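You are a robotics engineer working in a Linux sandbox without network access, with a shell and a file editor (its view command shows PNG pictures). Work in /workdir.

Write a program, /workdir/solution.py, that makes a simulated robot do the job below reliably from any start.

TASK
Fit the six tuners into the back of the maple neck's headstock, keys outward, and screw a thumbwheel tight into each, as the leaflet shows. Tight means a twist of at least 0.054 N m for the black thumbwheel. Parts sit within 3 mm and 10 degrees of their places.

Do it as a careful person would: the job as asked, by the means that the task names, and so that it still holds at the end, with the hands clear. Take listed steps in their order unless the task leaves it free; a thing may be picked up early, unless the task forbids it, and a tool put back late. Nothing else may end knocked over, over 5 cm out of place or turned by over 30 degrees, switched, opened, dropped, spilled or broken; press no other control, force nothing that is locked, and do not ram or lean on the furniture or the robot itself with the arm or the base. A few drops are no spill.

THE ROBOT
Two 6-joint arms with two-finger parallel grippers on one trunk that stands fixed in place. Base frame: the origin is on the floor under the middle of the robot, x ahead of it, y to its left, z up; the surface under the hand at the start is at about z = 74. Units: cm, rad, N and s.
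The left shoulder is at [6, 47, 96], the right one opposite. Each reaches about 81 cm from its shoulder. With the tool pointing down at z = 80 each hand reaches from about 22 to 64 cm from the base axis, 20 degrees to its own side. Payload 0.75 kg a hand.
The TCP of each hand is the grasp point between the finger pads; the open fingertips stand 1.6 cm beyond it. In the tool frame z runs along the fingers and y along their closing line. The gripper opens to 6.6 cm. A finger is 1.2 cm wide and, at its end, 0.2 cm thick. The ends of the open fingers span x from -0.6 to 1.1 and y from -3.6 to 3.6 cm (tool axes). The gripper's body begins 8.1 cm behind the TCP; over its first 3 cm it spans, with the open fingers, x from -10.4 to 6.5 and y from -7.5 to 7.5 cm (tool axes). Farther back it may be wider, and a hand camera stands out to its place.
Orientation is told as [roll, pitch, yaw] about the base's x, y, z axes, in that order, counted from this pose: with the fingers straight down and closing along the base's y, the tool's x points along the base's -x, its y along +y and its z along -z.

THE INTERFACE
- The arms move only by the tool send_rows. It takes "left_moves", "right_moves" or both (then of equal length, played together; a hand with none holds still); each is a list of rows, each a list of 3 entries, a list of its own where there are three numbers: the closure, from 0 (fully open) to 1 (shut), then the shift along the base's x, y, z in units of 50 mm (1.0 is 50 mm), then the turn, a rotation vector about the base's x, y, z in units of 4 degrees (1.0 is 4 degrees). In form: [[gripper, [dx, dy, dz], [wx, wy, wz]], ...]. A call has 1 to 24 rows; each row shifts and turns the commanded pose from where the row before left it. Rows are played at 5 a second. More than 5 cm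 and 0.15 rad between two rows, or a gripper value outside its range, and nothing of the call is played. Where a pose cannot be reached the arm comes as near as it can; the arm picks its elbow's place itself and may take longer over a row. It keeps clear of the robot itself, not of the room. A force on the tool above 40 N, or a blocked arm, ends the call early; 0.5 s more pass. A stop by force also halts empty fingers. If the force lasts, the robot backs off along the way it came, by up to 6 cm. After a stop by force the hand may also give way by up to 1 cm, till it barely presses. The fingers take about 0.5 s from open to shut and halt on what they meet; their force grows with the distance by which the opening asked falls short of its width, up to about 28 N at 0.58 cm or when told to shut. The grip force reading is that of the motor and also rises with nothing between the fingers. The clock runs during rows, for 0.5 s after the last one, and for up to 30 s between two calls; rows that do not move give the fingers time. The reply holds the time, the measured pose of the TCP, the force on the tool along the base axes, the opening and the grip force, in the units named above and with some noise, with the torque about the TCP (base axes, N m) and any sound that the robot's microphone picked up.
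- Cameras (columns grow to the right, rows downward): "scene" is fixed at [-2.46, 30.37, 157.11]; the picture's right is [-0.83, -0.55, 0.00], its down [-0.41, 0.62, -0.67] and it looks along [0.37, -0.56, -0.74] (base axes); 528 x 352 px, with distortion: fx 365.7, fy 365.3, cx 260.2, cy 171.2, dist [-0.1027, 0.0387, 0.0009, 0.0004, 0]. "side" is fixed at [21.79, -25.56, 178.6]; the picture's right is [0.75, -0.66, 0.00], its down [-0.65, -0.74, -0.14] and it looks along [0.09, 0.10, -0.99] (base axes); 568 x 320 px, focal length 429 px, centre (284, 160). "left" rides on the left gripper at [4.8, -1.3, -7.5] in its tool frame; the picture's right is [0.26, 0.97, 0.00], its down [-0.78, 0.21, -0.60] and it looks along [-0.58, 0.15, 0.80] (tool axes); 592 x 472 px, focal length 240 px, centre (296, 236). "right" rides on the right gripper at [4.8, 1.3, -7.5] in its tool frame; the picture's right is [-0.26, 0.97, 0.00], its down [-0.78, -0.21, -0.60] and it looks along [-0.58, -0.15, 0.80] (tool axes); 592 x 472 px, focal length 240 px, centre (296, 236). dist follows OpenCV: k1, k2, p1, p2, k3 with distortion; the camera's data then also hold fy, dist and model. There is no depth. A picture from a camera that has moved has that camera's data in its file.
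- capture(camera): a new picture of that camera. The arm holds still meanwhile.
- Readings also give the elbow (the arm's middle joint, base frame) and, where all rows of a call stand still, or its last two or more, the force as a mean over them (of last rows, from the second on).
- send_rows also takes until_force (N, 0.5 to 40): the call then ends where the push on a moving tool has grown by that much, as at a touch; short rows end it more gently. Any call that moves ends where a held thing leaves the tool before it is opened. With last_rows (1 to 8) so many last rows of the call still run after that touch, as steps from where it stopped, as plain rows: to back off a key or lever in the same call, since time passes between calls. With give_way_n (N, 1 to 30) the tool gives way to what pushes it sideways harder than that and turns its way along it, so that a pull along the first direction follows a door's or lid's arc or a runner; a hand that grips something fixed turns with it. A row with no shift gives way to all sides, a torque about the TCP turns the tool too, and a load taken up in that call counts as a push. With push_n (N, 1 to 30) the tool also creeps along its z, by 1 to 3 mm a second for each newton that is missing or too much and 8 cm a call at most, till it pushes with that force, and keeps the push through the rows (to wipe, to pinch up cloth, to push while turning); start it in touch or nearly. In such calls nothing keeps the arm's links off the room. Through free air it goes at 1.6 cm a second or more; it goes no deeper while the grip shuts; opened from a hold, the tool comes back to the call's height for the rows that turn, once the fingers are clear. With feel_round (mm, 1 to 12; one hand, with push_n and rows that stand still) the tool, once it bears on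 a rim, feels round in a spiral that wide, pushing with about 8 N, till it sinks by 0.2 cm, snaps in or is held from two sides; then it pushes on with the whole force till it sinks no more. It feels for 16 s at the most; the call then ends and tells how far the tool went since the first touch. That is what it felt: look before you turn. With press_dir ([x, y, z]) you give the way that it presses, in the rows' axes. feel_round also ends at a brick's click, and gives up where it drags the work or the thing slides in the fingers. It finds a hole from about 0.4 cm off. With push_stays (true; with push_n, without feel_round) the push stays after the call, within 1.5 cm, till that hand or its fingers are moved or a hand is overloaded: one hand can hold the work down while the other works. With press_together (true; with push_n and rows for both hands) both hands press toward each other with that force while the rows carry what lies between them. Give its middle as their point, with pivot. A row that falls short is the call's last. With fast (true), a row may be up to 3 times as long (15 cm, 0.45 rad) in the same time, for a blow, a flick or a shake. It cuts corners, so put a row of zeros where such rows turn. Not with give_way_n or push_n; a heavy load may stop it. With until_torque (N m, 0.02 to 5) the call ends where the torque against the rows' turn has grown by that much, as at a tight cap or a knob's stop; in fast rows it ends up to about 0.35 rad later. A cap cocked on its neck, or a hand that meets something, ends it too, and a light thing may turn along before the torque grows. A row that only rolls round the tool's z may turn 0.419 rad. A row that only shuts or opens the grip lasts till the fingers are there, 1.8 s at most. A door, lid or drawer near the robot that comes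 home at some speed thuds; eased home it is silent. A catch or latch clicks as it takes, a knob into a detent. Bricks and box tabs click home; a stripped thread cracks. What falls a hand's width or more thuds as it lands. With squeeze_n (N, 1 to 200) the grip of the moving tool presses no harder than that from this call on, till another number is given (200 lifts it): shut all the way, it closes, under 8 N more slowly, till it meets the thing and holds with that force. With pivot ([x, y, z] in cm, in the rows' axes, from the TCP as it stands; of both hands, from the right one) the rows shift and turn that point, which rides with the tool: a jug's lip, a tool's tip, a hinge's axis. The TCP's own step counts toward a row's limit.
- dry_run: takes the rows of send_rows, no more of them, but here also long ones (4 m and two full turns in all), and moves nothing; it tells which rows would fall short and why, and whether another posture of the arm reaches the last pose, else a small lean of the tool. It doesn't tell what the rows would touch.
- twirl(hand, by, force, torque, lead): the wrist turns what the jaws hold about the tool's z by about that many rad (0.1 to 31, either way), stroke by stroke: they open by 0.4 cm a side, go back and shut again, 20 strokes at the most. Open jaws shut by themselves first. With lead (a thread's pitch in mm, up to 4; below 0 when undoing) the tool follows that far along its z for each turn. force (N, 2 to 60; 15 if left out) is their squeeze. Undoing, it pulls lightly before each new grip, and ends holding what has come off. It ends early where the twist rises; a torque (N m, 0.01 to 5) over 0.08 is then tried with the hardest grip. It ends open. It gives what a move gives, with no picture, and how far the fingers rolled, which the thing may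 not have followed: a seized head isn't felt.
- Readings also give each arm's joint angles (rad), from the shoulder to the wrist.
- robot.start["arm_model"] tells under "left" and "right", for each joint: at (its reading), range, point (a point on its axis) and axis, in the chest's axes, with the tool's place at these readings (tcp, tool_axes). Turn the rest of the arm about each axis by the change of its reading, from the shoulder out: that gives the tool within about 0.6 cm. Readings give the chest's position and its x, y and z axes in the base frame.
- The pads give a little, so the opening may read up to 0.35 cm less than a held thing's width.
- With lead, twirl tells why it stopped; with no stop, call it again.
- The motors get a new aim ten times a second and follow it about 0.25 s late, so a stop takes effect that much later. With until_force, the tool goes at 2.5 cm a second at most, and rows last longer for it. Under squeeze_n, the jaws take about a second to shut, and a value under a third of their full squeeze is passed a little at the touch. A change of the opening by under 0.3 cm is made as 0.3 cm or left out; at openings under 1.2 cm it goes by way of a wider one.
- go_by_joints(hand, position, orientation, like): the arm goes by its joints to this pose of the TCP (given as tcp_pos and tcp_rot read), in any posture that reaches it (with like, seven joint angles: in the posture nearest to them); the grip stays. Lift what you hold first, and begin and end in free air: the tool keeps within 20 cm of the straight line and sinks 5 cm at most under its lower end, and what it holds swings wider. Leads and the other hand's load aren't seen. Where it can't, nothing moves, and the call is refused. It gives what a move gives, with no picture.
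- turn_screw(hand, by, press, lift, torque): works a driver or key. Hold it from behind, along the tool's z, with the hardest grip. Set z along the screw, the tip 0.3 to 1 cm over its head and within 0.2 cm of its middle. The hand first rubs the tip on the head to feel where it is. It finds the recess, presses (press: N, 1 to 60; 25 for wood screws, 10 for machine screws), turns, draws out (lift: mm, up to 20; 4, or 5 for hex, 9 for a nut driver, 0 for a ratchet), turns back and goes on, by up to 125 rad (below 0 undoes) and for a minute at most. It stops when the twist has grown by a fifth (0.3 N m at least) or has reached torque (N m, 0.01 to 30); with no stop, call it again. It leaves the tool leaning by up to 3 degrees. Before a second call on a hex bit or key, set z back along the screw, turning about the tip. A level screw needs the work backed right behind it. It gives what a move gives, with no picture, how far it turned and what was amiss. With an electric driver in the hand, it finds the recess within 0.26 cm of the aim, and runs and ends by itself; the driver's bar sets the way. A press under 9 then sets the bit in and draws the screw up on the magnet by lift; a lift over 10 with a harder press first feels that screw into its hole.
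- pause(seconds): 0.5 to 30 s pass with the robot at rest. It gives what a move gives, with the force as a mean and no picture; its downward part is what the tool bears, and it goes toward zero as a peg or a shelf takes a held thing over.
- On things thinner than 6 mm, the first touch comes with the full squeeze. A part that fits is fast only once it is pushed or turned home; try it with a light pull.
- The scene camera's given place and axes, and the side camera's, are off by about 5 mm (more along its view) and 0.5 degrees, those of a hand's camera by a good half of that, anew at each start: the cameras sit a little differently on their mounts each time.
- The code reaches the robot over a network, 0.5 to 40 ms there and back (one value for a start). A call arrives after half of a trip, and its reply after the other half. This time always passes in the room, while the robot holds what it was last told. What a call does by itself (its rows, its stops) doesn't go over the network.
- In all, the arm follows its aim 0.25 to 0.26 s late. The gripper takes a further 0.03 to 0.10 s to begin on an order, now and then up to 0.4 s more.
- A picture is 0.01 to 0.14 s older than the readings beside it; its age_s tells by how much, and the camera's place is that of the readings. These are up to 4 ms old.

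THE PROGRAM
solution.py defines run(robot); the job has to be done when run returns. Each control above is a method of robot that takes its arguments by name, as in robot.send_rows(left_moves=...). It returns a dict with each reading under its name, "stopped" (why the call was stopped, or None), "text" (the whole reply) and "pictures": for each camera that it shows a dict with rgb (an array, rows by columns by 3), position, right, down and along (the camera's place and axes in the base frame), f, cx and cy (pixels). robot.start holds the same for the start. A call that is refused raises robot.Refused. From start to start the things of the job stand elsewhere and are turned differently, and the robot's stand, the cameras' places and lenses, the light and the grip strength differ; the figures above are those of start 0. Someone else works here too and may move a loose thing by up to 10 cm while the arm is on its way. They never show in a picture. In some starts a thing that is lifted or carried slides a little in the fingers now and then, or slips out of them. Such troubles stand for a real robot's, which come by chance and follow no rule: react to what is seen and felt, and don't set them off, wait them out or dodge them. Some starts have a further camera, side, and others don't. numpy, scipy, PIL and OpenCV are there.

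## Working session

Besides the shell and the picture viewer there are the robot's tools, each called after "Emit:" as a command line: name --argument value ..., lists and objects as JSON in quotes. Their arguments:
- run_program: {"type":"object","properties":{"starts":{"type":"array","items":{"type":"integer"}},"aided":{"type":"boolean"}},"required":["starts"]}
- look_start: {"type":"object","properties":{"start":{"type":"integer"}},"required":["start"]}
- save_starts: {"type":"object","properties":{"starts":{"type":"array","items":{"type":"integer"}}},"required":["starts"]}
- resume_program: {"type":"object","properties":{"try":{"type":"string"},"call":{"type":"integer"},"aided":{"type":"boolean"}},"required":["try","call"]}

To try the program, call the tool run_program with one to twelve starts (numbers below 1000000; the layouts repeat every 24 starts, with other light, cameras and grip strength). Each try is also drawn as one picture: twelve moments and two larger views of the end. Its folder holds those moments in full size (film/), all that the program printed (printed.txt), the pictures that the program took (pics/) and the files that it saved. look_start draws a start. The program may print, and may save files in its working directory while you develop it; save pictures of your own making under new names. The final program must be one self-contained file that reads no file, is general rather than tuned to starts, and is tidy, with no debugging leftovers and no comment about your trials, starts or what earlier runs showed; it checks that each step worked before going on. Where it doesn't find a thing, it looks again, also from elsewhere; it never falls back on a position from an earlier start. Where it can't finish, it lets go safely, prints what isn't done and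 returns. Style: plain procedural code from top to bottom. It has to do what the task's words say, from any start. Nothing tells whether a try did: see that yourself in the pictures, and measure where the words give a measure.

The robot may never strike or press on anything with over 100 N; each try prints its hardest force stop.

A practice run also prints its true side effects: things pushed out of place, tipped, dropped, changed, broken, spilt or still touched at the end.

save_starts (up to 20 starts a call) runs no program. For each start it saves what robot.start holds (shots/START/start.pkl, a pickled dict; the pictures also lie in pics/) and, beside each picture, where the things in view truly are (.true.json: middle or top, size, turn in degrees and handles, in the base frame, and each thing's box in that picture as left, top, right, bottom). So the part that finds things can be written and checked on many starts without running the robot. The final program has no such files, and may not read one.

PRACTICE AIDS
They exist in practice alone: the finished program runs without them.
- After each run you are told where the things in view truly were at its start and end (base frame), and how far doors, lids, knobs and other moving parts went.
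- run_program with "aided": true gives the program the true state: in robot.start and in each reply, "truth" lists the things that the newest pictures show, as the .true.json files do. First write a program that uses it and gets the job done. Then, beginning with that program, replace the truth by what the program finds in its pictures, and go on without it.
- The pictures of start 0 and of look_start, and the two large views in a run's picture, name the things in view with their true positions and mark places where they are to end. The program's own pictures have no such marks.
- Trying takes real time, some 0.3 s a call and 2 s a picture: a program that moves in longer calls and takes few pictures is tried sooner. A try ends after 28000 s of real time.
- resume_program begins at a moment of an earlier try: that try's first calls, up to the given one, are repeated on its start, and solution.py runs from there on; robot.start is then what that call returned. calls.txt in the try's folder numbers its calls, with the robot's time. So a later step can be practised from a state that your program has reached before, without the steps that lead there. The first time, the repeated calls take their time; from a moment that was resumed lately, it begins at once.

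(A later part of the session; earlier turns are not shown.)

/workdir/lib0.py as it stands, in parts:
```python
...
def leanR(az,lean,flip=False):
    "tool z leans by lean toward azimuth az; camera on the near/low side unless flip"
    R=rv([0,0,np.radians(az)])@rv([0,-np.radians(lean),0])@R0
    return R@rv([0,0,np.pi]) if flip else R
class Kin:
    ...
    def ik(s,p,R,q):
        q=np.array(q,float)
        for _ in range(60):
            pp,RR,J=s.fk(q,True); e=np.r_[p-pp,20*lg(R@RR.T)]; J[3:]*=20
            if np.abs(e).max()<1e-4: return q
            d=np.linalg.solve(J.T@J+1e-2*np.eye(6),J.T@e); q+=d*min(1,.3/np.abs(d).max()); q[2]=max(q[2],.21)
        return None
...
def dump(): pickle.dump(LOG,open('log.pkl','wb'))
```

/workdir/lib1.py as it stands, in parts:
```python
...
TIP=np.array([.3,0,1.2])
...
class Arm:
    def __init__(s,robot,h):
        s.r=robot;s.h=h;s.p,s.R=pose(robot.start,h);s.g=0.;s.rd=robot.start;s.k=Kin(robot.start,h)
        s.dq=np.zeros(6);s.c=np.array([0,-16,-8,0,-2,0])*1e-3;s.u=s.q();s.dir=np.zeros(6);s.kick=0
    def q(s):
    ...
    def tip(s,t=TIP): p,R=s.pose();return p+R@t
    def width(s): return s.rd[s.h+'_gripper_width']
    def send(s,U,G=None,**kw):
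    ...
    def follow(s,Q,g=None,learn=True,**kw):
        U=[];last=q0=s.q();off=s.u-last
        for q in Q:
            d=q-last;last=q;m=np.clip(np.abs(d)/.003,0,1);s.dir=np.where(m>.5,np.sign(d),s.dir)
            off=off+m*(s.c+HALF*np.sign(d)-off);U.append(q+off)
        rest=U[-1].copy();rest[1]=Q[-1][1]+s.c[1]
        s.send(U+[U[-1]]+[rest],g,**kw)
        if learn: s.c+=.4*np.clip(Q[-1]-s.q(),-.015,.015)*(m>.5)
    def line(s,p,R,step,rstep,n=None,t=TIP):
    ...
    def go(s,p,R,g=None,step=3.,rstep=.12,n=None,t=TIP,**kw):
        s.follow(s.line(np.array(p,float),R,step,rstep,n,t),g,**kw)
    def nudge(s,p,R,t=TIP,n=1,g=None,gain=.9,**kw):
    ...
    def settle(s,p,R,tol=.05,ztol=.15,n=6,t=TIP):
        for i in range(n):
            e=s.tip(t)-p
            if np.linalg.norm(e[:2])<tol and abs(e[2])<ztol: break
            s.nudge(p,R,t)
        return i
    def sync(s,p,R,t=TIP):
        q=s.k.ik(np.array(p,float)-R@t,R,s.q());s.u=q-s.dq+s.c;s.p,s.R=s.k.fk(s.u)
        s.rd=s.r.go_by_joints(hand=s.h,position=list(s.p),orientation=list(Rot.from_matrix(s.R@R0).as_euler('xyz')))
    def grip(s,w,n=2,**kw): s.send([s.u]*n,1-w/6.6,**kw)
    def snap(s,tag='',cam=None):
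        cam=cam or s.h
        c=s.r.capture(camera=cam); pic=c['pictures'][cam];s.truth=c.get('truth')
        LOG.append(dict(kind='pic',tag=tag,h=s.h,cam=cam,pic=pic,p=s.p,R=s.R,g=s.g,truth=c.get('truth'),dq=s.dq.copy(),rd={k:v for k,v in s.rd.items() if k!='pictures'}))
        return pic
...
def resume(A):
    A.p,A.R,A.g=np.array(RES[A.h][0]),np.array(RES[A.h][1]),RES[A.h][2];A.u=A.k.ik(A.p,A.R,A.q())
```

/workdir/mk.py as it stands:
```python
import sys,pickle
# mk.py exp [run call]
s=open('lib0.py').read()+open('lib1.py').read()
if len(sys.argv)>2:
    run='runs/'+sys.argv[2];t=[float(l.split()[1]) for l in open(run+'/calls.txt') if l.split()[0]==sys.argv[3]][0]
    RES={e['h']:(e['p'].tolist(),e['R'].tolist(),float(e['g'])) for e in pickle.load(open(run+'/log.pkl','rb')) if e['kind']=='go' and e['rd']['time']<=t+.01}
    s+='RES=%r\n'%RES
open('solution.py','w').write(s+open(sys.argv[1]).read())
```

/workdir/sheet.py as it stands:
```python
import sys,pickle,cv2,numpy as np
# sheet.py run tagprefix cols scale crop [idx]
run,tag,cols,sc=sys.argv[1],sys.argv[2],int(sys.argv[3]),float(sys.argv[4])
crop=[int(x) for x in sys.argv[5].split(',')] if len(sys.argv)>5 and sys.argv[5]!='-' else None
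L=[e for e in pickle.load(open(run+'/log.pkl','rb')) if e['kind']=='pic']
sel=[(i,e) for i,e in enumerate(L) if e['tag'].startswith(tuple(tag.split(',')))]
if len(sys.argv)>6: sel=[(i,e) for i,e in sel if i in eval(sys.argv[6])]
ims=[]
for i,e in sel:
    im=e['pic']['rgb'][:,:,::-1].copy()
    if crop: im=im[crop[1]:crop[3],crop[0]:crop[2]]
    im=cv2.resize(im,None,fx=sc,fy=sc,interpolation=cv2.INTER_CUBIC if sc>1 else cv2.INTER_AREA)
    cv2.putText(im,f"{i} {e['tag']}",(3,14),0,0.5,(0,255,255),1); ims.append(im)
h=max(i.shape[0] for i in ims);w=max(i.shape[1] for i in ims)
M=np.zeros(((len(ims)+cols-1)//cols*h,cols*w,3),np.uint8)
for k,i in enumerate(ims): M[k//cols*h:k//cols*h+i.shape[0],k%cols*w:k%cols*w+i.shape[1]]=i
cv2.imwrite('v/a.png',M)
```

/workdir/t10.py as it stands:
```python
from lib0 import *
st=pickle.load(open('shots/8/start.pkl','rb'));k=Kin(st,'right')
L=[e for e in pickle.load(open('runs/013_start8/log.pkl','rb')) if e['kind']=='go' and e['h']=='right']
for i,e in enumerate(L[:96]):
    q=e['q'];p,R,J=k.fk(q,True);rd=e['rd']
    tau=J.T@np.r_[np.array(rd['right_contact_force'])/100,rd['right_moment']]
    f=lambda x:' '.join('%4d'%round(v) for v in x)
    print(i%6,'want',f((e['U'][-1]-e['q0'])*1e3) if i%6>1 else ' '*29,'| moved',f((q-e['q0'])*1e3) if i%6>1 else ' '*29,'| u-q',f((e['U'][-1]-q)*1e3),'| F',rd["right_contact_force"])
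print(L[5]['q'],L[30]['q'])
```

```bash
cd /workdir && python t10.py | cut -c1-150 | sed -n '1,12p;25,36p;49,60p;73,96p'
```

```text
0 want                               | moved                               | u-q    1  -28   -3   -4   -3    0 | F [-7.3, -10.1, -1.4]
1 want                               | moved                               | u-q   -1  -25   -1   -9   -8    2 | F [-14.1, -18.3, -1.1]
2 want   -3  -23  -24  -11    4    2 | moved    0   -1    2   -8   -1    2 | u-q   -3  -21  -26   -3    5    0 | F [-7.2, -8.2, -0.4]
3 want   -3  -23  -37    4   10    0 | moved    0    1  -23    6    9    3 | u-q   -3  -24  -14   -2    1   -3 | F [-2.9, -3.1, 0.2]
4 want   -3  -23    3   -2   -6  -14 | moved   -1   -1    2    3   -2  -10 | u-q   -3  -22    1   -5   -4   -4 | F [3.9, 8.2, 0.7]
5 want   -3  -23    8  -10   -4   -4 | moved    0    0   10   -6    0    1 | u-q   -3  -22   -2   -4   -4   -5 | F [-8.2, -11.4, -0.4]
0 want                               | moved                               | u-q   -4  -40  -13    3    3   -6 | F [7.2, 10.5, -3.2]
1 want                               | moved                               | u-q   -4  -14  -25    3    2  -10 | F [7.5, 10.9, 0.1]
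2 want   -6  -23  -22    3  -11  -10 | moved   -1   -1   -2    1   -8   -6 | u-q   -5  -22  -21    2   -4   -4 | F [-1.4, -0.7, 0.2]
3 want   -6  -23  -15    2  -12   -4 | moved   -2    1   -3    2   -2    2 | u-q   -3  -24  -12    0  -10   -6 | F [-7.5, -8.6, -0.4]
4 want    1  -23   -7   -2  -14   -6 | moved    0    1   -3    2   -3   -3 | u-q    1  -23   -4   -5  -11   -3 | F [-2.9, -5.0, 1.6]
5 want    2  -23    4   -8  -11   -3 | moved    0   -1    2   -1   -2   -1 | u-q    2  -22    2   -7   -9   -2 | F [-4.2, -6.0, 1.4]
0 want                               | moved                               | u-q    1  -22   -1    0    5    2 | F [8.5, 5.7, 0.4]
1 want                               | moved                               | u-q    4  -26    1    2    0   -2 | F [7.7, 5.3, 0.9]
2 want    7  -26    4    9   10   -2 | moved    4    0    5    7    2   -4 | u-q    3  -25   -1    1    9    2 | F [7.0, 4.9, -2.0]
3 want   -1  -26  -13   -4   11    2 | moved    1    0   -1   -4    3    2 | u-q   -1  -26  -13    0    7    0 | F [-3.8, -2.9, -4.8]
4 want   -3  -26  -13    0    7    0 | moved    0    1   -3    0    3    0 | u-q   -2  -26  -10    0    5    1 | F [-4.7, -4.0, -4.8]
5 want   -3  -26   -1    0   -3    1 | moved   -1    0    0    2   -1   -2 | u-q   -2  -25   -1   -2   -2    3 | F [3.8, 4.7, 0.1]
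0 want                               | moved                               | u-q   -1  -24  -14    0    8    3 | F [3.2, 3.1, -2.3]
1 want                               | moved                               | u-q   -1  -19   -1   -1   -6    2 | F [1.1, 0.2, -0.1]
2 want   -2  -22    9   -3  -22    2 | moved    1   -1   11   -5  -21    3 | u-q   -3  -21   -3    2   -1   -1 | F [7.3, 5.9, 0.4]
3 want   -6  -22   -2    7   -1   -1 | moved   -1    0    0    3    0    0 | u-q   -5  -23   -1    4   -2    0 | F [4.3, 5.2, -0.3]
4 want   -7  -22    0    4   -2    0 | moved    0    0    0    0    0    0 | u-q   -7  -22   -1    4   -1    0 | F [5.6, 6.1, 1.2]
5 want   -8  -22    0    4   -1    0 | moved   -1    0    0    0    0    1 | u-q   -7  -22   -1    4   -1   -1 | F [6.3, 5.7, 0.5]
0 want                               | moved                               | u-q    1  -22  -14   -5    4   -3 | F [-5.0, -6.9, -0.8]
1 want                               | moved                               | u-q    1  -37   21  -10  -17   11 | F [-13.6, -18.6, 0.5]
2 want    2  -31   21  -12   -7   11 | moved   -1   -1    4   -2   -1    1 | u-q    2  -29   17  -10   -6   10 | F [-3.0, -3.9, 0.6]
3 want    3  -31    5  -10   -3   10 | moved    1    1    2   -4    4    8 | u-q    2  -32    3   -6   -7    2 | F [-4.3, -6.1, 0.4]
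4 want    2  -31   -2    2   -7  -11 | moved    1    0   -1    3    0  -11 | u-q    1  -30   -1   -1   -7    0 | F [11.6, 14.4, 0.3]
5 want   -3  -31   -5   -1   -7    0 | moved    0    0   -1    3    0   -4 | u-q   -3  -31   -4   -4   -7    4 | F [-4.1, -5.8, -1.0]
0 want                               | moved                               | u-q    2  -39    7   -4   -2    3 | F [3.0, 2.4, -1.7]
1 want                               | moved                               | u-q    2  -34    9   -9   -9    5 | F [11.9, 14.4, -0.1]
2 want    2  -34   14   -9   -9    5 | moved    0   -2   10   -3   -4   -2 | u-q    2  -32    4   -6   -5    7 | F [6.6, 6.7, -0.3]
3 want    2  -34    4   -6   -6    7 | moved    0    2   -5    3    4    0 | u-q    2  -36    9   -9  -10    7 | F [2.6, 4.3, -0.8]
4 want    2  -34   10  -11  -12    7 | moved    0   -1   15   -8   -7    8 | u-q    1  -33   -5   -3   -5   -1 | F [9.9, 12.6, -0.5]
5 want    1  -34  -18    3    3   -8 | moved    1    1   -1   -1    1    0 | u-q    0  -35  -17    3    1   -8 | F [8.0, 10.1, -2.0]
0 want                               | moved                               | u-q   -2  -23    4    3    3   -3 | F [6.7, 6.2, 0.5]
1 want                               | moved                               | u-q    0  -18   -2    0   -5   -1 | F [5.9, 4.8, 1.2]
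2 want    3  -21    8   -6  -17   -1 | moved    0    0    9   -3  -11    0 | u-q    2  -21   -2   -2   -7   -1 | F [3.4, 3.0, -0.5]
3 want    4  -21   -1   -2  -10   -1 | moved    1    0    2   -4  -11    2 | u-q    3  -22   -3    2    1   -3 | F [6.6, 5.9, 0.6]
4 want    3  -21  -15    7   12   -3 | moved    1   -1   -5    5   14   -3 | u-q    3  -21  -10    2   -1    0 | F [-5.5, -6.3, -4.1]
5 want    3  -21    1    2   -9    0 | moved    0    0    0    0   -3    1 | u-q    2  -21    1    2   -6   -1 | F [7.4, 5.1, 0.0]
0 want                               | moved                               | u-q   -9  -17  -12    4    0   -8 | F [-5.9, -4.0, -5.2]
1 want                               | moved                               | u-q   -6  -23    0    2   -1   -2 | F [4.5, 4.7, 1.5]
2 want   -6  -21  -15    2   15   -2 | moved    1   -1   -2   -1   13    3 | u-q   -6  -20  -13    2    2   -5 | F [-5.9, -5.1, -4.1]
3 want   -7  -21  -14    2   -7   -5 | moved   -2    0   -2    3   -3   -5 | u-q   -5  -21  -12    0   -3    0 | F [-5.6, -4.1, -3.5]
4 want   -2  -21  -12   -6   -3    0 | moved    0    0   -1   -3    0    0 | u-q   -1  -21  -11   -3   -3    0 | F [-0.8, 0.1, -1.6]
5 want    0  -21    1   -3   -3    0 | moved    1   -1    5   -4   -7    4 | u-q   -1  -21   -5    1    4   -5 | F [6.9, 4.7, 1.2]
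0 want                               | moved                               | u-q   -5  -17  -13    5    2    0 | F [-1.2, -1.0, -0.6]
1 want                               | moved                               | u-q   -1  -21  -13    2    2    1 | F [0.4, -0.2, 0.5]
2 want    1  -20  -33   -5   14    1 | moved    0   -1   -8   -6    2   -2 | u-q    1  -19  -25    1   12    3 | F [-9.2, -5.3, -1.1]
3 want    3  -20  -29    6   16    3 | moved    1    1  -17    3   11    3 | u-q    2  -21  -12    4    5    0 | F [-15.4, -8.1, -2.7]
4 want    3  -20    5    4   -6    0 | moved    0    0   12   -1   -6   -5 | u-q    3  -20   -7    5    0    5 | F [11.5, 4.8, 2.3]
5 want    4  -20   -7    6    0   14 | moved    1    0    4    1   -4   11 | u-q    2  -21  -10    5    4    3 | F [-4.4, -3.0, -0.7]
0 want                               | moved                               | u-q    3  -29  -21    1    9    7 | F [3.2, 2.5, -3.1]
1 want                               | moved                               | u-q    3  -15  -15    0    2    4 | F [9.4, 4.3, 0.7]
2 want    6  -20   -8   -5  -10    4 | moved    3   -1    6   -5  -11   -2 | u-q    3  -20  -15    0    1    5 | F [12.7, 4.5, 1.2]
3 want    3  -20  -13    6   -2    5 | moved    0    0    0    0    0    1 | u-q    3  -20  -12    6   -2    4 | F [4.0, 0.5, 0.6]
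4 want    3  -20  -10    9   -5    4 | moved    0   -1    2    5   -4    1 | u-q    3  -19  -12    5   -1    4 | F [3.3, 0.9, 1.3]
5 want    3  -20  -10    5   -2    4 | moved    0    0    2    1   -5   -5 | u-q    3  -20  -12    4    3    8 | F [0.4, 0.2, 0.4]
```

```bash
cd /workdir && sed -i 's/s.c=np.array(\[0,-16,-8,0,-2,0\])/s.c=np.array([0,-24,-8,0,0,0])/; s/s.c+=.4\*np.clip/s.c+=.15*np.clip/' lib1.py && cat > e11.py <<'EOF'
def run(robot):
    A=Arm(robot,'right');A.dq=np.array([.009,.003,-.006,-.005,-.005,-.014]);resume(A)
    try:
        c=A.tip();print(c)
        def arc(a0,a1,dz=0,**kw):
            q=A.q()+A.dq;Q=[]
            for a in np.linspace(a0,a1,int(abs(a1-a0)/8)+2)[1:]:
                R=leanR(a,0);q=A.k.ik(c+[0,0,dz]-R@TIP,R,q);Q.append(q-A.dq)
            Q=np.array(Q);U=Q+A.c;U[:,1]=A.q()[1]+A.c[1];U[:,2]+=2*(Q[:,1]-A.q()[1]);U[:,4]-=1*(Q[:,1]-A.q()[1])
            A.send(list(U)+[U[-1]]*2,**kw)
        def info(tag):
            A.snap(tag);t=min([t for t in A.truth if 'black' in t['name']],key=lambda t:np.linalg.norm(np.array(t['centre'])-c))
            u=min([t for t in A.truth if 'treble' in t['name']],key=lambda t:np.linalg.norm(np.array(t['centre'])-c))
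            print(tag,(A.tip()-c).round(2),'lag',((A.q()-A.u)*1e3).round(),'Mz',A.rd['right_moment'][2],A.width(),'|',t['centre'],t['yaw'],t['tilt'],u['centre'],u['yaw'],u['tilt'])
        arc(0,-90,-.5);info('a')
        for k in range(10):
            A.send([A.q()+A.c]*2,1-3/6.6);arc(-90,90,0.05);A.settle(c+[0,0,.05],leanR(90,0),.1,.12);A.grip(0,5,squeeze_n=8);info('shut')
            arc(90,-90,-.5);info('t')
    finally: dump()
EOF
python mk.py e11.py 009_start8 115
```

```text
(no output)
```

Emit:
resume_program --try "009_start8" --call 115 --aided true

```text
start 8: the program ran to its end; ended at 320 s after 118 calls; force stops 0; side effects: neck tuner0 is still touched; neck wheel0 is still touched; picture: runs/014_start8/film.png
truly, at the start (base frame, cm): treble side tuner middle [36.4, -0.9, 76.6], turned -72.0 degrees; treble side tuner middle [38.1, -6.1, 76.6], turned -72.0 degrees; treble side tuner middle [39.9, -11.3, 76.6], turned -72.0 degrees; bass side tuner middle [29.4, -3.2, 76.6], turned -72.0 degrees; bass side tuner middle [31.1, -8.4, 76.6], turned -72.0 degrees; bass side tuner middle [36.7, -21.2, 75.3], turned -7.0 degrees; black thumbwheel middle [41.8, -19.8, 74.8], turned -151.0 degrees; black thumbwheel middle [39.2, -50.2, 74.8], turned 156.0 degrees; black thumbwheel middle [31.9, -54.2, 74.8], turned 135.0 degrees; black thumbwheel middle [27.1, -21.9, 74.8], turned 170.0 degrees; black thumbwheel middle [35.9, -44.1, 74.8], turned -82.0 degrees; black thumbwheel middle [37.9, -57.1, 74.8], turned 130.0 degrees; tuner block middle [34.7, -7.4, 75.6], turned -72.0 degrees; red tape gun middle [40.7, 14.4, 76.9], turned 2.0 degrees; maple guitar neck middle [49.3, -34.2, 77.6], turned -90.0 degrees; thumbwheel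 block middle [33.3, -32.0, 74.8], turned -90.0 degrees
truly, at the end (base frame, cm): treble side tuner middle [53.6, -13.6, 78.1], turned -94.0 degrees; treble side tuner middle [53.6, -9.6, 78.0], turned -91.0 degrees; treble side tuner middle [39.8, -11.3, 76.6], turned -72.0 degrees; bass side tuner middle [29.4, -3.2, 76.6], turned -72.0 degrees; bass side tuner middle [31.1, -8.4, 76.6], turned -72.0 degrees; bass side tuner middle [36.7, -21.2, 75.3], turned -7.0 degrees; black thumbwheel middle [52.2, -13.8, 80.1], turned -156.0 degrees; black thumbwheel middle [39.2, -50.2, 74.8], turned 156.0 degrees; black thumbwheel middle [31.9, -54.2, 74.8], turned 135.0 degrees; black thumbwheel middle [27.1, -21.9, 74.8], turned 170.0 degrees; black thumbwheel middle [35.9, -44.1, 74.8], turned -82.0 degrees; black thumbwheel middle [37.9, -57.1, 74.8], turned 130.0 degrees; tuner leaflet middle [66.9, -23.5, 87.3], turned -88.0 degrees; tuner block middle [34.7, -7.5, 75.6], turned -72.0 degrees; maple guitar neck middle [49.3, -34.2, 77.6], turned -90.0 degrees; thumbwheel block middle [33.3, -32.0, 74.8], turned -90.0 degrees
.02] lag [-3. 24. -7. -1.  8.  2.] Mz 0.02 1.78 | [52.1, -14.0, 80.3] 118.0 0 [53.6, -13.6, 78.1] -92.0 0
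t [ 0.15  0.05 -0.15] lag [-1. 22. -1.  0. 12. -4.] Mz 0.06 1.82 | [52.2, -13.9, 80.2] -62.0 1 [53.7, -13.6, 78.0] -92.0 1
shut [0.1  0.02 0.12] lag [ 1. 26.  3.  3.  4. -0.] Mz 0.0 1.78 | [52.2, -14.0, 80.2] -62.0 1 [53.6, -13.5, 78.0] -92.0 1
t [ 0.18  0.06 -0.09] lag [-0. 25. -7. -2. 16. -3.] Mz 0.07 1.78 | [52.2, -13.9, 80.2] 118.0 1 [53.6, -13.6, 78.0] -92.0 1
shut [ 0.02  0.03 -0.01] lag [-2. 25. -8.  1.  8. -0.] Mz -0.03 1.78 | [52.1, -13.9, 80.2] 117.0 0 [53.6, -13.6, 78.1] -93.0 0
t [ 0.1   0.07 -0.19] lag [ 0. 23. -1.  0. 12. -3.] Mz 0.05 1.82 | [52.2, -13.9, 80.1] -62.0 0 [53.6, -13.6, 78.0] -93.0 0
shut [-0.08 -0.1  -0.31] lag [-0. 24.  1.  2.  2.  0.] Mz -0.02 1.78 | [52.0, -14.0, 80.2] -63.0 3 [53.6, -13.6, 78.2] -94.0 3
t [ 0.07  0.19 -0.32] lag [ 1. 28. -6.  2. 11. -5.] Mz 0.05 1.78 | [52.1, -13.9, 80.2] 117.0 1 [53.6, -13.6, 78.1] -94.0 1
shut [-0.02  0.06  0.06] lag [-3. 26. -5.  0.  5.  1.] Mz 0.0 1.78 | [52.1, -14.0, 80.1] 117.0 1 [53.6, -13.6, 78.1] -94.0 0
t [ 0.15 -0.01 -0.12] lag [-2. 23. -4. -0. 16. -8.] Mz 0.07 1.78 | [52.2, -13.9, 80.1] -62.0 1 [53.6, -13.5, 78.0] -92.0 1
shut [-0.05 -0.03  0.05] lag [ 0. 24. -2. -1.  4.  2.] Mz -0.02 1.78 | [52.1, -14.0, 80.1] -64.0 2 [53.6, -13.6, 78.1] -93.0 2
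t [ 0.13 -0.17 -0.31] lag [ -4.  24.   2.  -1.  12. -15.] Mz 0.13 1.82 | [52.2, -13.9, 80.1] -157.0 2 [53.6, -13.6, 78.1] -95.0 2
shut [0.04 0.07 0.23] lag [-0. 24. -6.  1. 12.  1.] Mz -0.01 1.82 | [52.1, -14.0, 80.0] -155.0 0 [53.6, -13.6, 78.1] -93.0 0
t [ 0.13 -0.25 -0.3 ] lag [ -4.  23.   3.  -4.  14. -11.] Mz 0.12 1.82 | [52.2, -13.8, 80.2] -156.0 5 [53.6, -13.6, 78.1] -94.0 5
shut [0.17 0.14 0.41] lag [  5.  25. -12.  -2.  11.   4.] Mz -0.01 1.82 | [52.2, -14.0, 80.1] -153.0 3 [53.6, -13.5, 78.0] -92.0 3
t [ 0.32 -0.81 -0.22] lag [-12.  24.  -2.  -8.  30. -20.] Mz 0.29 1.78 | [52.2, -13.8, 80.2] -156.0 5 [53.6, -13.6, 78.1] -94.0 5
shut [0.02 0.05 0.05] lag [ 0. 24.  3. -0.  0.  1.] Mz -0.01 1.82 | [52.1, -14.0, 80.1] -154.0 0 [53.6, -13.6, 78.1] -93.0 0
t [ 0.16 -0.16 -0.3 ] lag [-3. 24.  1. -2. 14. -9.] Mz 0.1 1.82 | [52.2, -13.8, 80.1] -156.0 4 [53.6, -13.6, 78.1] -95.0 4
shut [-0.    0.04 -0.03] lag [ -1.  24. -12.  -1.   7.   1.] Mz 0.01 1.82 | [52.1, -14.0, 80.0] -153.0 0 [53.6, -13.6, 78.1] -91.0 0
t [ 0.12 -0.3  -0.4 ] lag [-5. 23.  7. -2. 13. -9.] Mz 0.16 1.82 | [52.2, -13.8, 80.1] -156.0 3 [53.6, -13.6, 78.1] -94.0 3
```

```bash
cd /workdir && tail -2 runs/014_start8/calls.txt && python - <<'EOF'
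s=open('e11.py').read()
s=s[:s.index("        arc(0,-90")]+'''        c=np.array([52.085,-13.71,80.45])
        for f in(5,8,12,16,22,200):
            A.send([A.q()+A.c]*2,1-3/6.6);arc(-90 if f==5 else -40,0,0.05);A.settle(c+[0,0,.05],leanR(0,0),.06,.12);A.grip(0,6,squeeze_n=f);A.grip(0,6);info('shut %d'%f);print(A.rd['right_grip_force'])
            for a in(0,-5,-10,-15,-20,-30): arc(a,a-(5 if a>-20 else 10),-.4);info('t')
    finally: dump()
'''
open('e12.py','w').write(s)
EOF
python mk.py e12.py 014_start8 $(tail -1 runs/014_start8/calls.txt | cut -d' ' -f1)
```

```text
232 320.1 s send_rows
233 320.1 s capture
```

Emit:
resume_program --try "014_start8" --call 233 --aided true

```text
start 8: the program ran to its end; ended at 434 s after 129 calls; force stops 0; side effects: neck wheel0 is still touched; picture: runs/015_start8/film.png
truly, at the start (base frame, cm): treble side tuner middle [36.4, -0.9, 76.6], turned -72.0 degrees; treble side tuner middle [38.1, -6.1, 76.6], turned -72.0 degrees; treble side tuner middle [39.9, -11.3, 76.6], turned -72.0 degrees; bass side tuner middle [29.4, -3.2, 76.6], turned -72.0 degrees; bass side tuner middle [31.1, -8.4, 76.6], turned -72.0 degrees; bass side tuner middle [36.7, -21.2, 75.3], turned -7.0 degrees; black thumbwheel middle [41.8, -19.8, 74.8], turned -151.0 degrees; black thumbwheel middle [39.2, -50.2, 74.8], turned 156.0 degrees; black thumbwheel middle [31.9, -54.2, 74.8], turned 135.0 degrees; black thumbwheel middle [27.1, -21.9, 74.8], turned 170.0 degrees; black thumbwheel middle [35.9, -44.1, 74.8], turned -82.0 degrees; black thumbwheel middle [37.9, -57.1, 74.8], turned 130.0 degrees; tuner block middle [34.7, -7.4, 75.6], turned -72.0 degrees; red tape gun middle [40.7, 14.4, 76.9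], turned 2.0 degrees; maple guitar neck middle [49.3, -34.2, 77.6], turned -90.0 degrees; thumbwheel block middle [33.3, -32.0, 74.8], turned -90.0 degrees
truly, at the end (base frame, cm): treble side tuner middle [53.6, -13.7, 78.1], turned -97.0 degrees; treble side tuner middle [53.6, -9.6, 78.0], turned -91.0 degrees; treble side tuner middle [39.8, -11.3, 76.6], turned -72.0 degrees; bass side tuner middle [29.4, -3.2, 76.6], turned -72.0 degrees; bass side tuner middle [31.1, -8.4, 76.6], turned -72.0 degrees; bass side tuner middle [36.7, -21.2, 75.3], turned -7.0 degrees; black thumbwheel middle [52.0, -14.0, 80.0], turned -159.0 degrees; black thumbwheel middle [39.2, -50.2, 74.8], turned 156.0 degrees; black thumbwheel middle [31.9, -54.2, 74.8], turned 135.0 degrees; black thumbwheel middle [27.1, -21.9, 74.8], turned 170.0 degrees; black thumbwheel middle [35.9, -44.1, 74.8], turned -82.0 degrees; black thumbwheel middle [37.9, -57.1, 74.8], turned 130.0 degrees; tuner leaflet middle [66.9, -23.5, 87.3], turned -88.0 degrees; tuner block middle [34.7, -7.5, 75.6], turned -72.0 degrees; maple guitar neck middle [49.3, -34.2, 77.6], turned -90.0 degrees; thumbwheel block middle [33.3, -32.0, 74.8], turned -90.0 degrees
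157.0 0 [53.6, -13.6, 78.0] -96.0 0
t [0.22 0.03 0.26] lag [  0.  23. -13.  -5.   7.  -7.] Mz 0.15 1.75 | [52.1, -13.9, 80.0] -157.0 0 [53.6, -13.6, 78.0] -96.0 0
t [0.17 0.04 0.22] lag [  0.  24. -14.  -3.   9.  -6.] Mz 0.1 1.78 | [52.1, -13.9, 80.0] -157.0 0 [53.6, -13.6, 78.1] -96.0 0
t [0.18 0.02 0.2 ] lag [ -0.  23. -11.  -4.   7.  -7.] Mz 0.11 1.78 | [52.1, -13.9, 80.0] -157.0 0 [53.6, -13.6, 78.1] -96.0 0
t [ 0.2  -0.04  0.13] lag [ -1.  23. -10.  -3.   7. -10.] Mz 0.18 1.78 | [52.1, -13.9, 80.0] -157.0 0 [53.6, -13.6, 78.1] -96.0 0
t [ 0.19 -0.07  0.07] lag [-0. 24. -9. -7.  8. -7.] Mz 0.16 1.78 | [52.1, -13.9, 80.0] -157.0 0 [53.6, -13.6, 78.1] -96.0 0
shut 22 [-0.05  0.07 -0.08] lag [-4. 20.  4. -5. -2.  1.] Mz -0.02 1.75 | [52.1, -13.9, 80.0] -156.0 0 [53.6, -13.6, 78.1] -95.0 0
18.7
t [-0.07  0.07 -0.09] lag [  2.  24.  -4.   0.  -1. -16.] Mz 0.19 1.75 | [52.1, -13.9, 80.0] -157.0 0 [53.6, -13.6, 78.1] -96.0 0
t [-0.09  0.08 -0.09] lag [  2.  25.  -6.   0.   3. -18.] Mz 0.23 1.75 | [52.1, -13.9, 80.0] -158.0 0 [53.6, -13.6, 78.1] -96.0 0
t [-0.11  0.12 -0.06] lag [  3.  23.  -2.  -0.   1. -14.] Mz 0.22 1.78 | [52.1, -13.9, 80.0] -158.0 0 [53.6, -13.6, 78.1] -96.0 0
t [-0.15  0.1  -0.07] lag [  3.  25.  -6.   0.   6. -19.] Mz 0.15 1.78 | [52.1, -13.9, 80.0] -158.0 0 [53.6, -13.6, 78.1] -96.0 0
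t [-0.06  0.12 -0.12] lag [  2.  24.  -2.   1.   1. -14.] Mz 0.2 1.75 | [52.1, -13.9, 80.0] -158.0 0 [53.6, -13.6, 78.1] -96.0 0
t [-0.04  0.11 -0.13] lag [  2.  25.  -4.  -0.   4. -15.] Mz 0.24 1.78 | [52.1, -13.9, 80.0] -158.0 0 [53.6, -13.6, 78.1] -96.0 0
shut 200 [-0.01  0.02 -0.01] lag [-4. 22.  0. -5.  3.  5.] Mz 0.04 1.71 | [52.1, -14.0, 80.0] -155.0 0 [53.6, -13.6, 78.1] -94.0 0
32.8
t [-0.02  0.05 -0.01] lag [  0.  22.  -3.   2.  -3. -19.] Mz 0.2 1.71 | [52.1, -13.9, 80.0] -158.0 0 [53.6, -13.7, 78.1] -96.0 0
t [-0.1   0.05  0.01] lag [  2.  19.   2.   1.  -6. -21.] Mz 0.31 1.75 | [52.1, -13.9, 80.0] -158.0 0 [53.6, -13.7, 78.1] -97.0 0
t [-0.18  0.05 -0.01] lag [  2.  22.  -2.   3.  -2. -19.] Mz 0.24 1.75 | [52.0, -14.0, 80.0] -159.0 0 [53.6, -13.7, 78.1] -97.0 0
t [-0.22  0.07 -0.03] lag [  2.  23.  -3.   2.  -2. -17.] Mz 0.24 1.75 | [52.0, -14.0, 80.0] -158.0 0 [53.6, -13.7, 78.1] -97.0 0
t [-0.22  0.08 -0.06] lag [  2.  25.  -7.   4.   2. -16.] Mz 0.25 1.75 | [52.0, -14.0, 80.0] -158.0 0 [53.6, -13.7, 78.1] -97.0 0
t [-0.21  0.11 -0.08] lag [  3.  24.  -4.   3.   1. -21.] Mz 0.27 1.75 | [52.0, -14.0, 80.0] -159.0 0 [53.6, -13.7, 78.1] -97.0 0
```

```bash
cd /workdir && cut -c1-130 runs/015_start8/printed.txt | head -28; python - <<'EOF'
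import pickle
for r in('014','015'):
  for e in pickle.load(open(f'/workdir/runs/{r}_start8/log.pkl','rb')):
    x=[l for l in e['rd']['text'].split('\n') if not l.startswith(('left','right','chest','time'))]
    if x: print(x)
EOF
```

```text
[ 52.213 -14.027  80.179]
shut 5 [-0.06 -0.03  0.08] lag [ 3. 23. -5. -3.  5.  2.] Mz -0.01 1.82 | [52.1, -14.0, 80.1] -153.0 1 [53.6, -13.6, 78.1] -92.0 1
3.1
t [-0.08  0.03  0.07] lag [  2.  25. -10.  -1.  13.  -5.] Mz 0.05 1.82 | [52.1, -14.0, 80.0] -156.0 1 [53.6, -13.6, 78.1] -95.0 1
t [-0.07  0.06  0.06] lag [  2.  25. -10.  -1.  13.  -4.] Mz 0.09 1.85 | [52.1, -13.9, 80.0] -157.0 0 [53.6, -13.6, 78.1] -95.0 0
t [-0.05  0.08  0.06] lag [ 2. 24. -9. -1. 12. -8.] Mz 0.08 1.85 | [52.1, -13.9, 80.0] -157.0 0 [53.6, -13.6, 78.1] -95.0 0
t [-0.    0.08  0.05] lag [ 2. 23. -7. -2.  9. -1.] Mz 0.02 1.85 | [52.1, -13.9, 80.0] -156.0 0 [53.6, -13.6, 78.1] -95.0 0
t [0.07 0.04 0.07] lag [ 2. 24. -9. -5. 11. -7.] Mz 0.02 1.82 | [52.1, -13.9, 80.0] -157.0 0 [53.6, -13.6, 78.1] -95.0 0
t [ 0.2  -0.04  0.07] lag [ -2.  25. -11.  -2.  12. -10.] Mz 0.09 1.85 | [52.1, -13.9, 80.0] -156.0 0 [53.6, -13.6, 78.1] -95.0 0
shut 8 [0.21 0.08 0.35] lag [  1.  26. -12.  -2.  12.   1.] Mz -0.02 1.78 | [52.1, -13.9, 80.0] -156.0 0 [53.6, -13.6, 78.0] -94.0
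7.5
t [0.23 0.06 0.34] lag [ -2.  24. -19.   2.  15. -10.] Mz 0.04 1.78 | [52.1, -13.9, 80.0] -157.0 0 [53.6, -13.6, 78.1] -95.0 0
t [0.25 0.05 0.34] lag [ -1.  23. -16.  -1.  13. -11.] Mz 0.09 1.78 | [52.1, -13.9, 80.0] -157.0 0 [53.6, -13.6, 78.0] -95.0 0
t [ 0.26 -0.    0.31] lag [ -2.  24. -16.  -3.  14.  -6.] Mz 0.07 1.82 | [52.1, -13.9, 80.0] -157.0 0 [53.6, -13.6, 78.1] -95.0 0
t [ 0.28 -0.03  0.22] lag [ -2.  24. -14.  -3.  11.  -7.] Mz 0.06 1.82 | [52.1, -13.9, 80.0] -157.0 0 [53.6, -13.6, 78.1] -95.0 0
t [ 0.4  -0.14  0.22] lag [ -4.  25. -15.  -5.  13. -12.] Mz 0.15 1.78 | [52.1, -13.9, 80.0] -157.0 0 [53.6, -13.6, 78.0] -95.0 0
t [ 0.44 -0.23  0.22] lag [ -6.  24. -13.  -6.  15. -13.] Mz 0.15 1.82 | [52.1, -13.9, 80.0] -157.0 0 [53.6, -13.6, 78.1] -96.0 0
shut 12 [0.06 0.01 0.1 ] lag [ 1. 20. -2. -1.  2.  0.] Mz -0.02 1.78 | [52.1, -14.0, 80.0] -155.0 0 [53.6, -13.6, 78.1] -93.0 0
10.1
t [0.04 0.04 0.09] lag [  1.  26. -13.  -1.  11.  -9.] Mz 0.07 1.78 | [52.1, -13.9, 80.0] -157.0 0 [53.6, -13.6, 78.1] -95.0 0
t [0.07 0.05 0.07] lag [ 1. 22. -5. -2.  4. -8.] Mz 0.17 1.78 | [52.1, -13.9, 80.0] -157.0 0 [53.6, -13.6, 78.1] -96.0 0
t [0.08 0.03 0.05] lag [  1.  25. -10.  -4.   7.  -9.] Mz 0.1 1.78 | [52.1, -13.9, 80.0] -157.0 0 [53.6, -13.6, 78.1] -96.0 0
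t [0.05 0.03 0.05] lag [  1.  24.  -7.  -4.   8. -10.] Mz 0.15 1.78 | [52.1, -13.9, 80.0] -157.0 0 [53.6, -13.6, 78.1] -96.0 0
t [ 0.1   0.   -0.06] lag [-1. 21.  1. -0. -1. -6.] Mz 0.09 1.78 | [52.1, -13.9, 80.0] -157.0 0 [53.6, -13.6, 78.1] -96.0 0
t [ 0.09  0.01 -0.07] lag [-0. 25. -6. -1.  6. -9.] Mz 0.14 1.78 | [52.1, -13.9, 80.0] -157.0 0 [53.6, -13.6, 78.0] -96.0 0
shut 16 [0.2  0.08 0.41] lag [-2. 25. -1. -5.  5. -0.] Mz 0.01 1.78 | [52.1, -13.9, 80.1] -156.0 0 [53.6, -13.6, 78.1] -94.0 0
15.9
t [0.19 0.08 0.37] lag [  0.  23. -17.  -3.  13.  -7.] Mz 0.09 1.78 | [52.1, -13.9, 80.0] -157.0 0 [53.6, -13.6, 78.0] -96.0 0
```

```bash
cd /workdir && grep -n "120.5" runs/009_start8/calls.txt; cat > e13.py <<'EOF'
def run(robot):
    A=Arm(robot,'right');A.dq=np.array([.009,.003,-.006,-.005,-.005,-.014]);resume(A)
    try:
        R=leanR(0,0);c=np.array([52.04,-13.74,80.57]);A.go(c+[0,0,1],R)
        def info(tag):
            A.snap(tag);t=min([t for t in A.truth if 'black' in t['name']],key=lambda t:np.linalg.norm(np.array(t['centre'])-c))
            u=min([t for t in A.truth if 'treble' in t['name']],key=lambda t:np.linalg.norm(np.array(t['centre'])-c))
            print(tag,(A.tip()-c).round(2),'|',t['centre'],t['tilt'],u['centre'],u['yaw'],u['tilt'])
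        for o in([.1,0],[-.1,0],[0,.15],[0,-.15],[.2,0],[-.2,0],[0,.25],[0,-.3],[.35,0]):
            p=c+np.r_[o,0];A.settle(p+[0,0,.75],R,.04,.15,8);info('over %s'%o)
            A.nudge(p+[0,0,.3],R,n=2);info('   ')
            A.nudge(p+[0,0,-.4],R,n=3);info('   ')
            A.nudge(p+[0,0,.9],R,n=3)
        A.go([40,-15,92],leanR(0,0))
        L=Arm(robot,'left')
        for p,T in(([34,12,98],leanR(-80,50)),([24,6,98],leanR(-50,50))):
            L.sync(p,T);L.snap('body')
    finally: dump()
EOF
python mk.py e13.py 009_start8 107
```

```text
106:106 120.5 s send_rows
107:107 120.5 s capture
```

Emit:
resume_program --try "009_start8" --call 107 --aided true

```text
start 8: the program ran to its end; ended at 215 s after 116 calls; force stops 0; side effects: neck wheel0 is still touched; picture: runs/016_start8/film.png
truly, at the start (base frame, cm): treble side tuner middle [36.4, -0.9, 76.6], turned -72.0 degrees; treble side tuner middle [38.1, -6.1, 76.6], turned -72.0 degrees; treble side tuner middle [39.9, -11.3, 76.6], turned -72.0 degrees; bass side tuner middle [29.4, -3.2, 76.6], turned -72.0 degrees; bass side tuner middle [31.1, -8.4, 76.6], turned -72.0 degrees; bass side tuner middle [36.7, -21.2, 75.3], turned -7.0 degrees; black thumbwheel middle [41.8, -19.8, 74.8], turned -151.0 degrees; black thumbwheel middle [39.2, -50.2, 74.8], turned 156.0 degrees; black thumbwheel middle [31.9, -54.2, 74.8], turned 135.0 degrees; black thumbwheel middle [27.1, -21.9, 74.8], turned 170.0 degrees; black thumbwheel middle [35.9, -44.1, 74.8], turned -82.0 degrees; black thumbwheel middle [37.9, -57.1, 74.8], turned 130.0 degrees; tuner block middle [34.7, -7.4, 75.6], turned -72.0 degrees; red tape gun middle [40.7, 14.4, 76.9], turned 2.0 degrees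; maple guitar neck middle [49.3, -34.2, 77.6], turned -90.0 degrees; thumbwheel block middle [33.3, -32.0, 74.8], turned -90.0 degrees
truly, at the end (base frame, cm): treble side tuner middle [42.0, -14.8, 89.7], turned -91.0 degrees; treble side tuner middle [53.3, -9.6, 78.0], turned -91.0 degrees; treble side tuner middle [39.8, -11.3, 76.6], turned -72.0 degrees; bass side tuner middle [29.4, -3.2, 76.6], turned -72.0 degrees; bass side tuner middle [31.1, -8.4, 76.6], turned -72.0 degrees; bass side tuner middle [36.7, -21.2, 75.3], turned -7.0 degrees; black thumbwheel middle [40.2, -15.3, 91.7], turned -153.0 degrees; black thumbwheel middle [39.2, -50.2, 74.8], turned 156.0 degrees; black thumbwheel middle [31.9, -54.2, 74.8], turned 135.0 degrees; black thumbwheel middle [27.1, -21.9, 74.8], turned 170.0 degrees; black thumbwheel middle [35.9, -44.1, 74.8], turned -82.0 degrees; black thumbwheel middle [37.9, -57.1, 74.8], turned 130.0 degrees; tuner block middle [34.7, -7.5, 75.6], turned -72.0 degrees; thumbwheel block middle [33.3, -32.0, 74.8], turned -90.0 degrees; maple guitar neck middle [49.2, -34.3, 77.6], turned -90.0 degrees; tuner leaflet middle [66.9, -23.5, 87.3], turned -88.0 degrees
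over [0.1, 0] [0.13 0.02 0.71] | [52.2, -14.0, 80.9] 0 [53.6, -13.6, 78.0] -90.0 0
    [0.11 0.01 0.58] | [52.2, -14.0, 80.8] 0 [53.6, -13.6, 78.0] -90.0 0
    [0.06 0.04 0.02] | [52.2, -14.0, 80.3] 0 [53.6, -13.5, 78.1] -90.0 0
over [-0.1, 0] [-0.07 -0.01  0.66] | [52.0, -14.0, 80.9] 1 [53.4, -13.6, 78.7] -90.0 1
    [-0.08 -0.02  0.42] | [52.0, -14.0, 80.7] 1 [53.4, -13.6, 78.4] -90.0 0
    [-0.03  0.01  0.  ] | [52.0, -14.0, 80.3] 0 [53.5, -13.5, 78.0] -90.0 0
over [0, 0.15] [-0.02  0.13  0.89] | [52.1, -13.9, 81.2] 1 [53.6, -13.4, 79.0] -90.0 1
    [-0.16  0.02  0.5 ] | [51.9, -14.0, 80.8] 1 [53.5, -13.5, 78.6] -90.0 1
    [0.   0.02 0.  ] | [52.0, -14.0, 80.3] 0 [53.5, -13.5, 78.1] -90.0 0
over [0, -0.15] [-0.11 -0.13  0.76] | [52.0, -14.2, 81.0] 1 [53.4, -13.7, 78.8] -90.0 1
    [-0.07 -0.14  0.42] | [52.0, -14.2, 80.7] 1 [53.5, -13.7, 78.5] -90.0 1
    [-0.05 -0.13  0.01] | [52.0, -14.2, 80.3] 1 [53.5, -13.7, 78.1] -90.0 1
over [0.2, 0] [ 0.22 -0.03  0.76] | [52.2, -14.1, 81.1] 2 [53.6, -13.6, 78.8] -90.0 2
    [ 0.18 -0.07  0.51] | [52.2, -14.1, 80.8] 3 [53.6, -13.6, 78.5] -90.0 3
    [ 0.19 -0.1   0.02] | [52.2, -14.1, 80.3] 2 [53.6, -13.6, 78.0] -90.0 2
over [-0.2, 0] [-0.19 -0.05  0.87] | [51.9, -14.1, 81.2] 1 [53.3, -13.6, 78.9] -91.0 1
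    [-0.18 -0.04  0.86] | [51.9, -14.0, 81.2] 1 [53.4, -13.6, 78.9] -91.0 1
    [0.04 0.14 0.82] | [52.1, -13.9, 81.2] 2 [53.5, -13.4, 78.9] -90.0 2
over [0, 0.25] [-0.03  0.23  0.85] | [52.0, -13.8, 81.2] 2 [53.4, -13.3, 78.9] -90.0 2
    [0.03 0.26 0.81] | [52.1, -13.8, 81.2] 3 [53.4, -13.3, 78.9] -89.0 3
    [0.22 0.24 0.8 ] | [52.2, -13.8, 81.2] 5 [53.5, -13.3, 78.8] -89.0 5
over [0, -0.3] [-0.08 -0.28  0.82] | [52.0, -14.3, 81.2] 2 [53.4, -13.8, 79.0] -91.0 2
    [ 0.   -0.3   0.82] | [52.0, -14.3, 81.2] 2 [53.4, -13.8, 78.9] -91.0 2
    [ 0.13 -0.17  0.09] | [52.1, -14.2, 80.4] 6 [53.4, -13.6, 78.1] -91.0 6
over [0.35, 0] [ 0.43 -0.    0.93] | [52.4, -14.0, 81.3] 8 [53.6, -13.5, 79.0] -91.0 8
    [ 0.39 -0.03  0.68] | [52.3, -14.1, 81.1] 8 [53.5, -13.5, 78.7] -91.0 8
    [ 0.3  -0.14 -0.  ] | [52.2, -14.1, 80.4] 8 [53.4, -13.5, 78.0] -91.0 8
```

```bash
cd /workdir && python sheet.py runs/016_start8 body 2 1.5 - ; python - <<'EOF'
s=open('/workdir/e13.py').read()
s=s.replace("([.1,0],[-.1,0],[0,.15],[0,-.15],[.2,0],[-.2,0],[0,.25],[0,-.3],[.35,0])","([.45,0],[0,.38],[-.32,0],[0,-.26],[.2,0],[0,.16],[-.12,0])")
s=s.replace("            A.nudge(p+[0,0,.9]","            if A.tip()[2]-c[2]<.15: break\n            A.nudge(p+[0,0,.9]")
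s=s[:s.index("        A.go([40,-15")]+"    finally: dump()\n"
open('/workdir/e13.py','w').write(s)
EOF
python mk.py e13.py 009_start8 107
```

```text
(no output)
```

View /workdir/v/a.png

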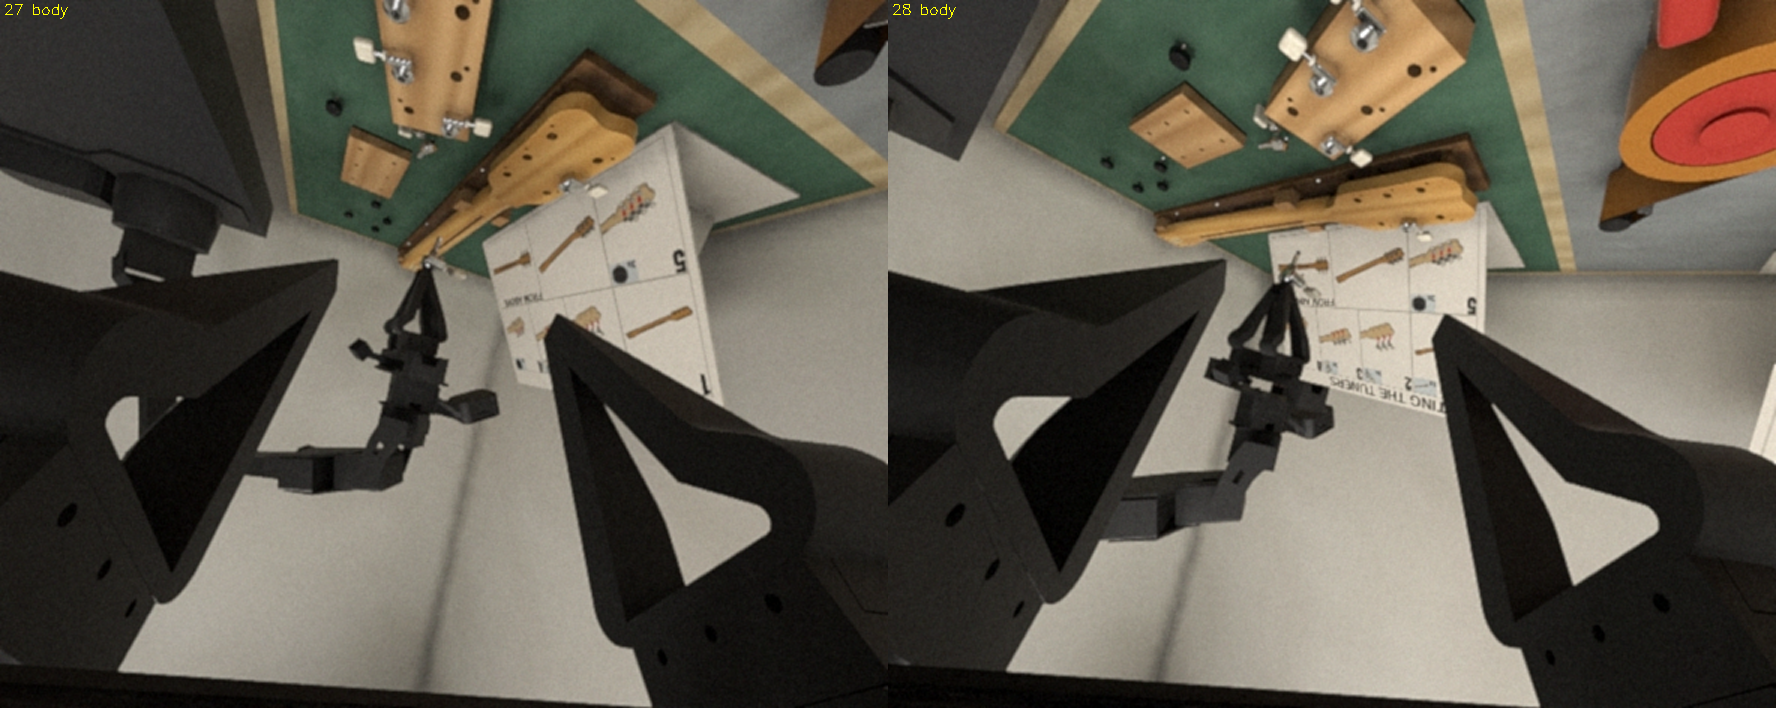

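Emit:
resume_program --try "009_start8" --call 107 --aided true

```text
start 8: the program ran to its end; ended at 155 s after 44 calls; force stops 0; side effects: neck wheel0 is still touched; picture: runs/017_start8/film.png
truly, at the start (base frame, cm): treble side tuner middle [36.4, -0.9, 76.6], turned -72.0 degrees; treble side tuner middle [38.1, -6.1, 76.6], turned -72.0 degrees; treble side tuner middle [39.9, -11.3, 76.6], turned -72.0 degrees; bass side tuner middle [29.4, -3.2, 76.6], turned -72.0 degrees; bass side tuner middle [31.1, -8.4, 76.6], turned -72.0 degrees; bass side tuner middle [36.7, -21.2, 75.3], turned -7.0 degrees; black thumbwheel middle [41.8, -19.8, 74.8], turned -151.0 degrees; black thumbwheel middle [39.2, -50.2, 74.8], turned 156.0 degrees; black thumbwheel middle [31.9, -54.2, 74.8], turned 135.0 degrees; black thumbwheel middle [27.1, -21.9, 74.8], turned 170.0 degrees; black thumbwheel middle [35.9, -44.1, 74.8], turned -82.0 degrees; black thumbwheel middle [37.9, -57.1, 74.8], turned 130.0 degrees; tuner block middle [34.7, -7.4, 75.6], turned -72.0 degrees; red tape gun middle [40.7, 14.4, 76.9], turned 2.0 degrees; maple guitar neck middle [49.3, -34.2, 77.6], turned -90.0 degrees; thumbwheel block middle [33.3, -32.0, 74.8], turned -90.0 degrees
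truly, at the end (base frame, cm): treble side tuner middle [53.6, -13.7, 78.1], turned -92.0 degrees; treble side tuner middle [53.6, -9.6, 78.0], turned -91.0 degrees; treble side tuner middle [39.8, -11.3, 76.6], turned -72.0 degrees; bass side tuner middle [29.4, -3.2, 76.6], turned -72.0 degrees; bass side tuner middle [31.1, -8.4, 76.6], turned -72.0 degrees; bass side tuner middle [36.7, -21.2, 75.3], turned -7.0 degrees; black thumbwheel middle [52.1, -14.1, 80.3], turned -152.0 degrees; black thumbwheel middle [39.2, -50.2, 74.8], turned 156.0 degrees; black thumbwheel middle [31.9, -54.2, 74.8], turned 135.0 degrees; black thumbwheel middle [27.1, -21.9, 74.8], turned 170.0 degrees; black thumbwheel middle [35.9, -44.1, 74.8], turned -82.0 degrees; black thumbwheel middle [37.9, -57.1, 74.8], turned 130.0 degrees; tuner leaflet middle [66.9, -23.5, 87.3], turned -88.0 degrees; tuner block middle [34.7, -7.5, 75.6], turned -72.0 degrees; maple guitar neck middle [49.3, -34.3, 77.6], turned -90.0 degrees; thumbwheel block middle [33.3, -32.0, 74.8], turned -90.0 degrees
over [0.45, 0] [ 0.47 -0.02  0.8 ] | [52.6, -14.0, 81.1] 1 [53.6, -13.6, 78.0] -90.0 0
    [0.52 0.01 0.6 ] | [52.6, -14.0, 80.9] 2 [53.6, -13.6, 78.0] -90.0 0
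    [0.64 0.05 0.58] | [52.7, -14.0, 80.9] 3 [53.6, -13.6, 78.0] -90.0 0
over [0, 0.38] [-0.    0.35  0.69] | [52.1, -13.7, 80.9] 2 [53.6, -13.6, 78.0] -90.0 0
    [0.06 0.45 0.69] | [52.1, -13.6, 81.0] 2 [53.6, -13.6, 78.0] -90.0 0
    [0.18 0.53 0.59] | [52.3, -13.5, 80.9] 3 [53.6, -13.6, 78.0] -90.0 0
over [-0.32, 0] [-0.29 -0.01  0.74] | [51.8, -14.0, 81.0] 1 [53.6, -13.6, 78.0] -90.0 0
    [-0.31 -0.1   0.61] | [51.8, -14.1, 80.9] 1 [53.6, -13.6, 78.0] -90.0 0
    [-0.1   0.04  0.45] | [52.0, -14.0, 80.7] 3 [53.6, -13.5, 78.1] -90.0 0
over [0, -0.26] [-0.08 -0.28  0.54] | [52.0, -14.3, 80.8] 2 [53.6, -13.6, 78.2] -91.0 4
    [-0.12 -0.31  0.56] | [52.0, -14.3, 80.8] 2 [53.6, -13.6, 78.2] -91.0 6
    [ 0.08 -0.14  0.  ] | [52.1, -14.1, 80.3] 2 [53.6, -13.7, 78.1] -92.0 2
```

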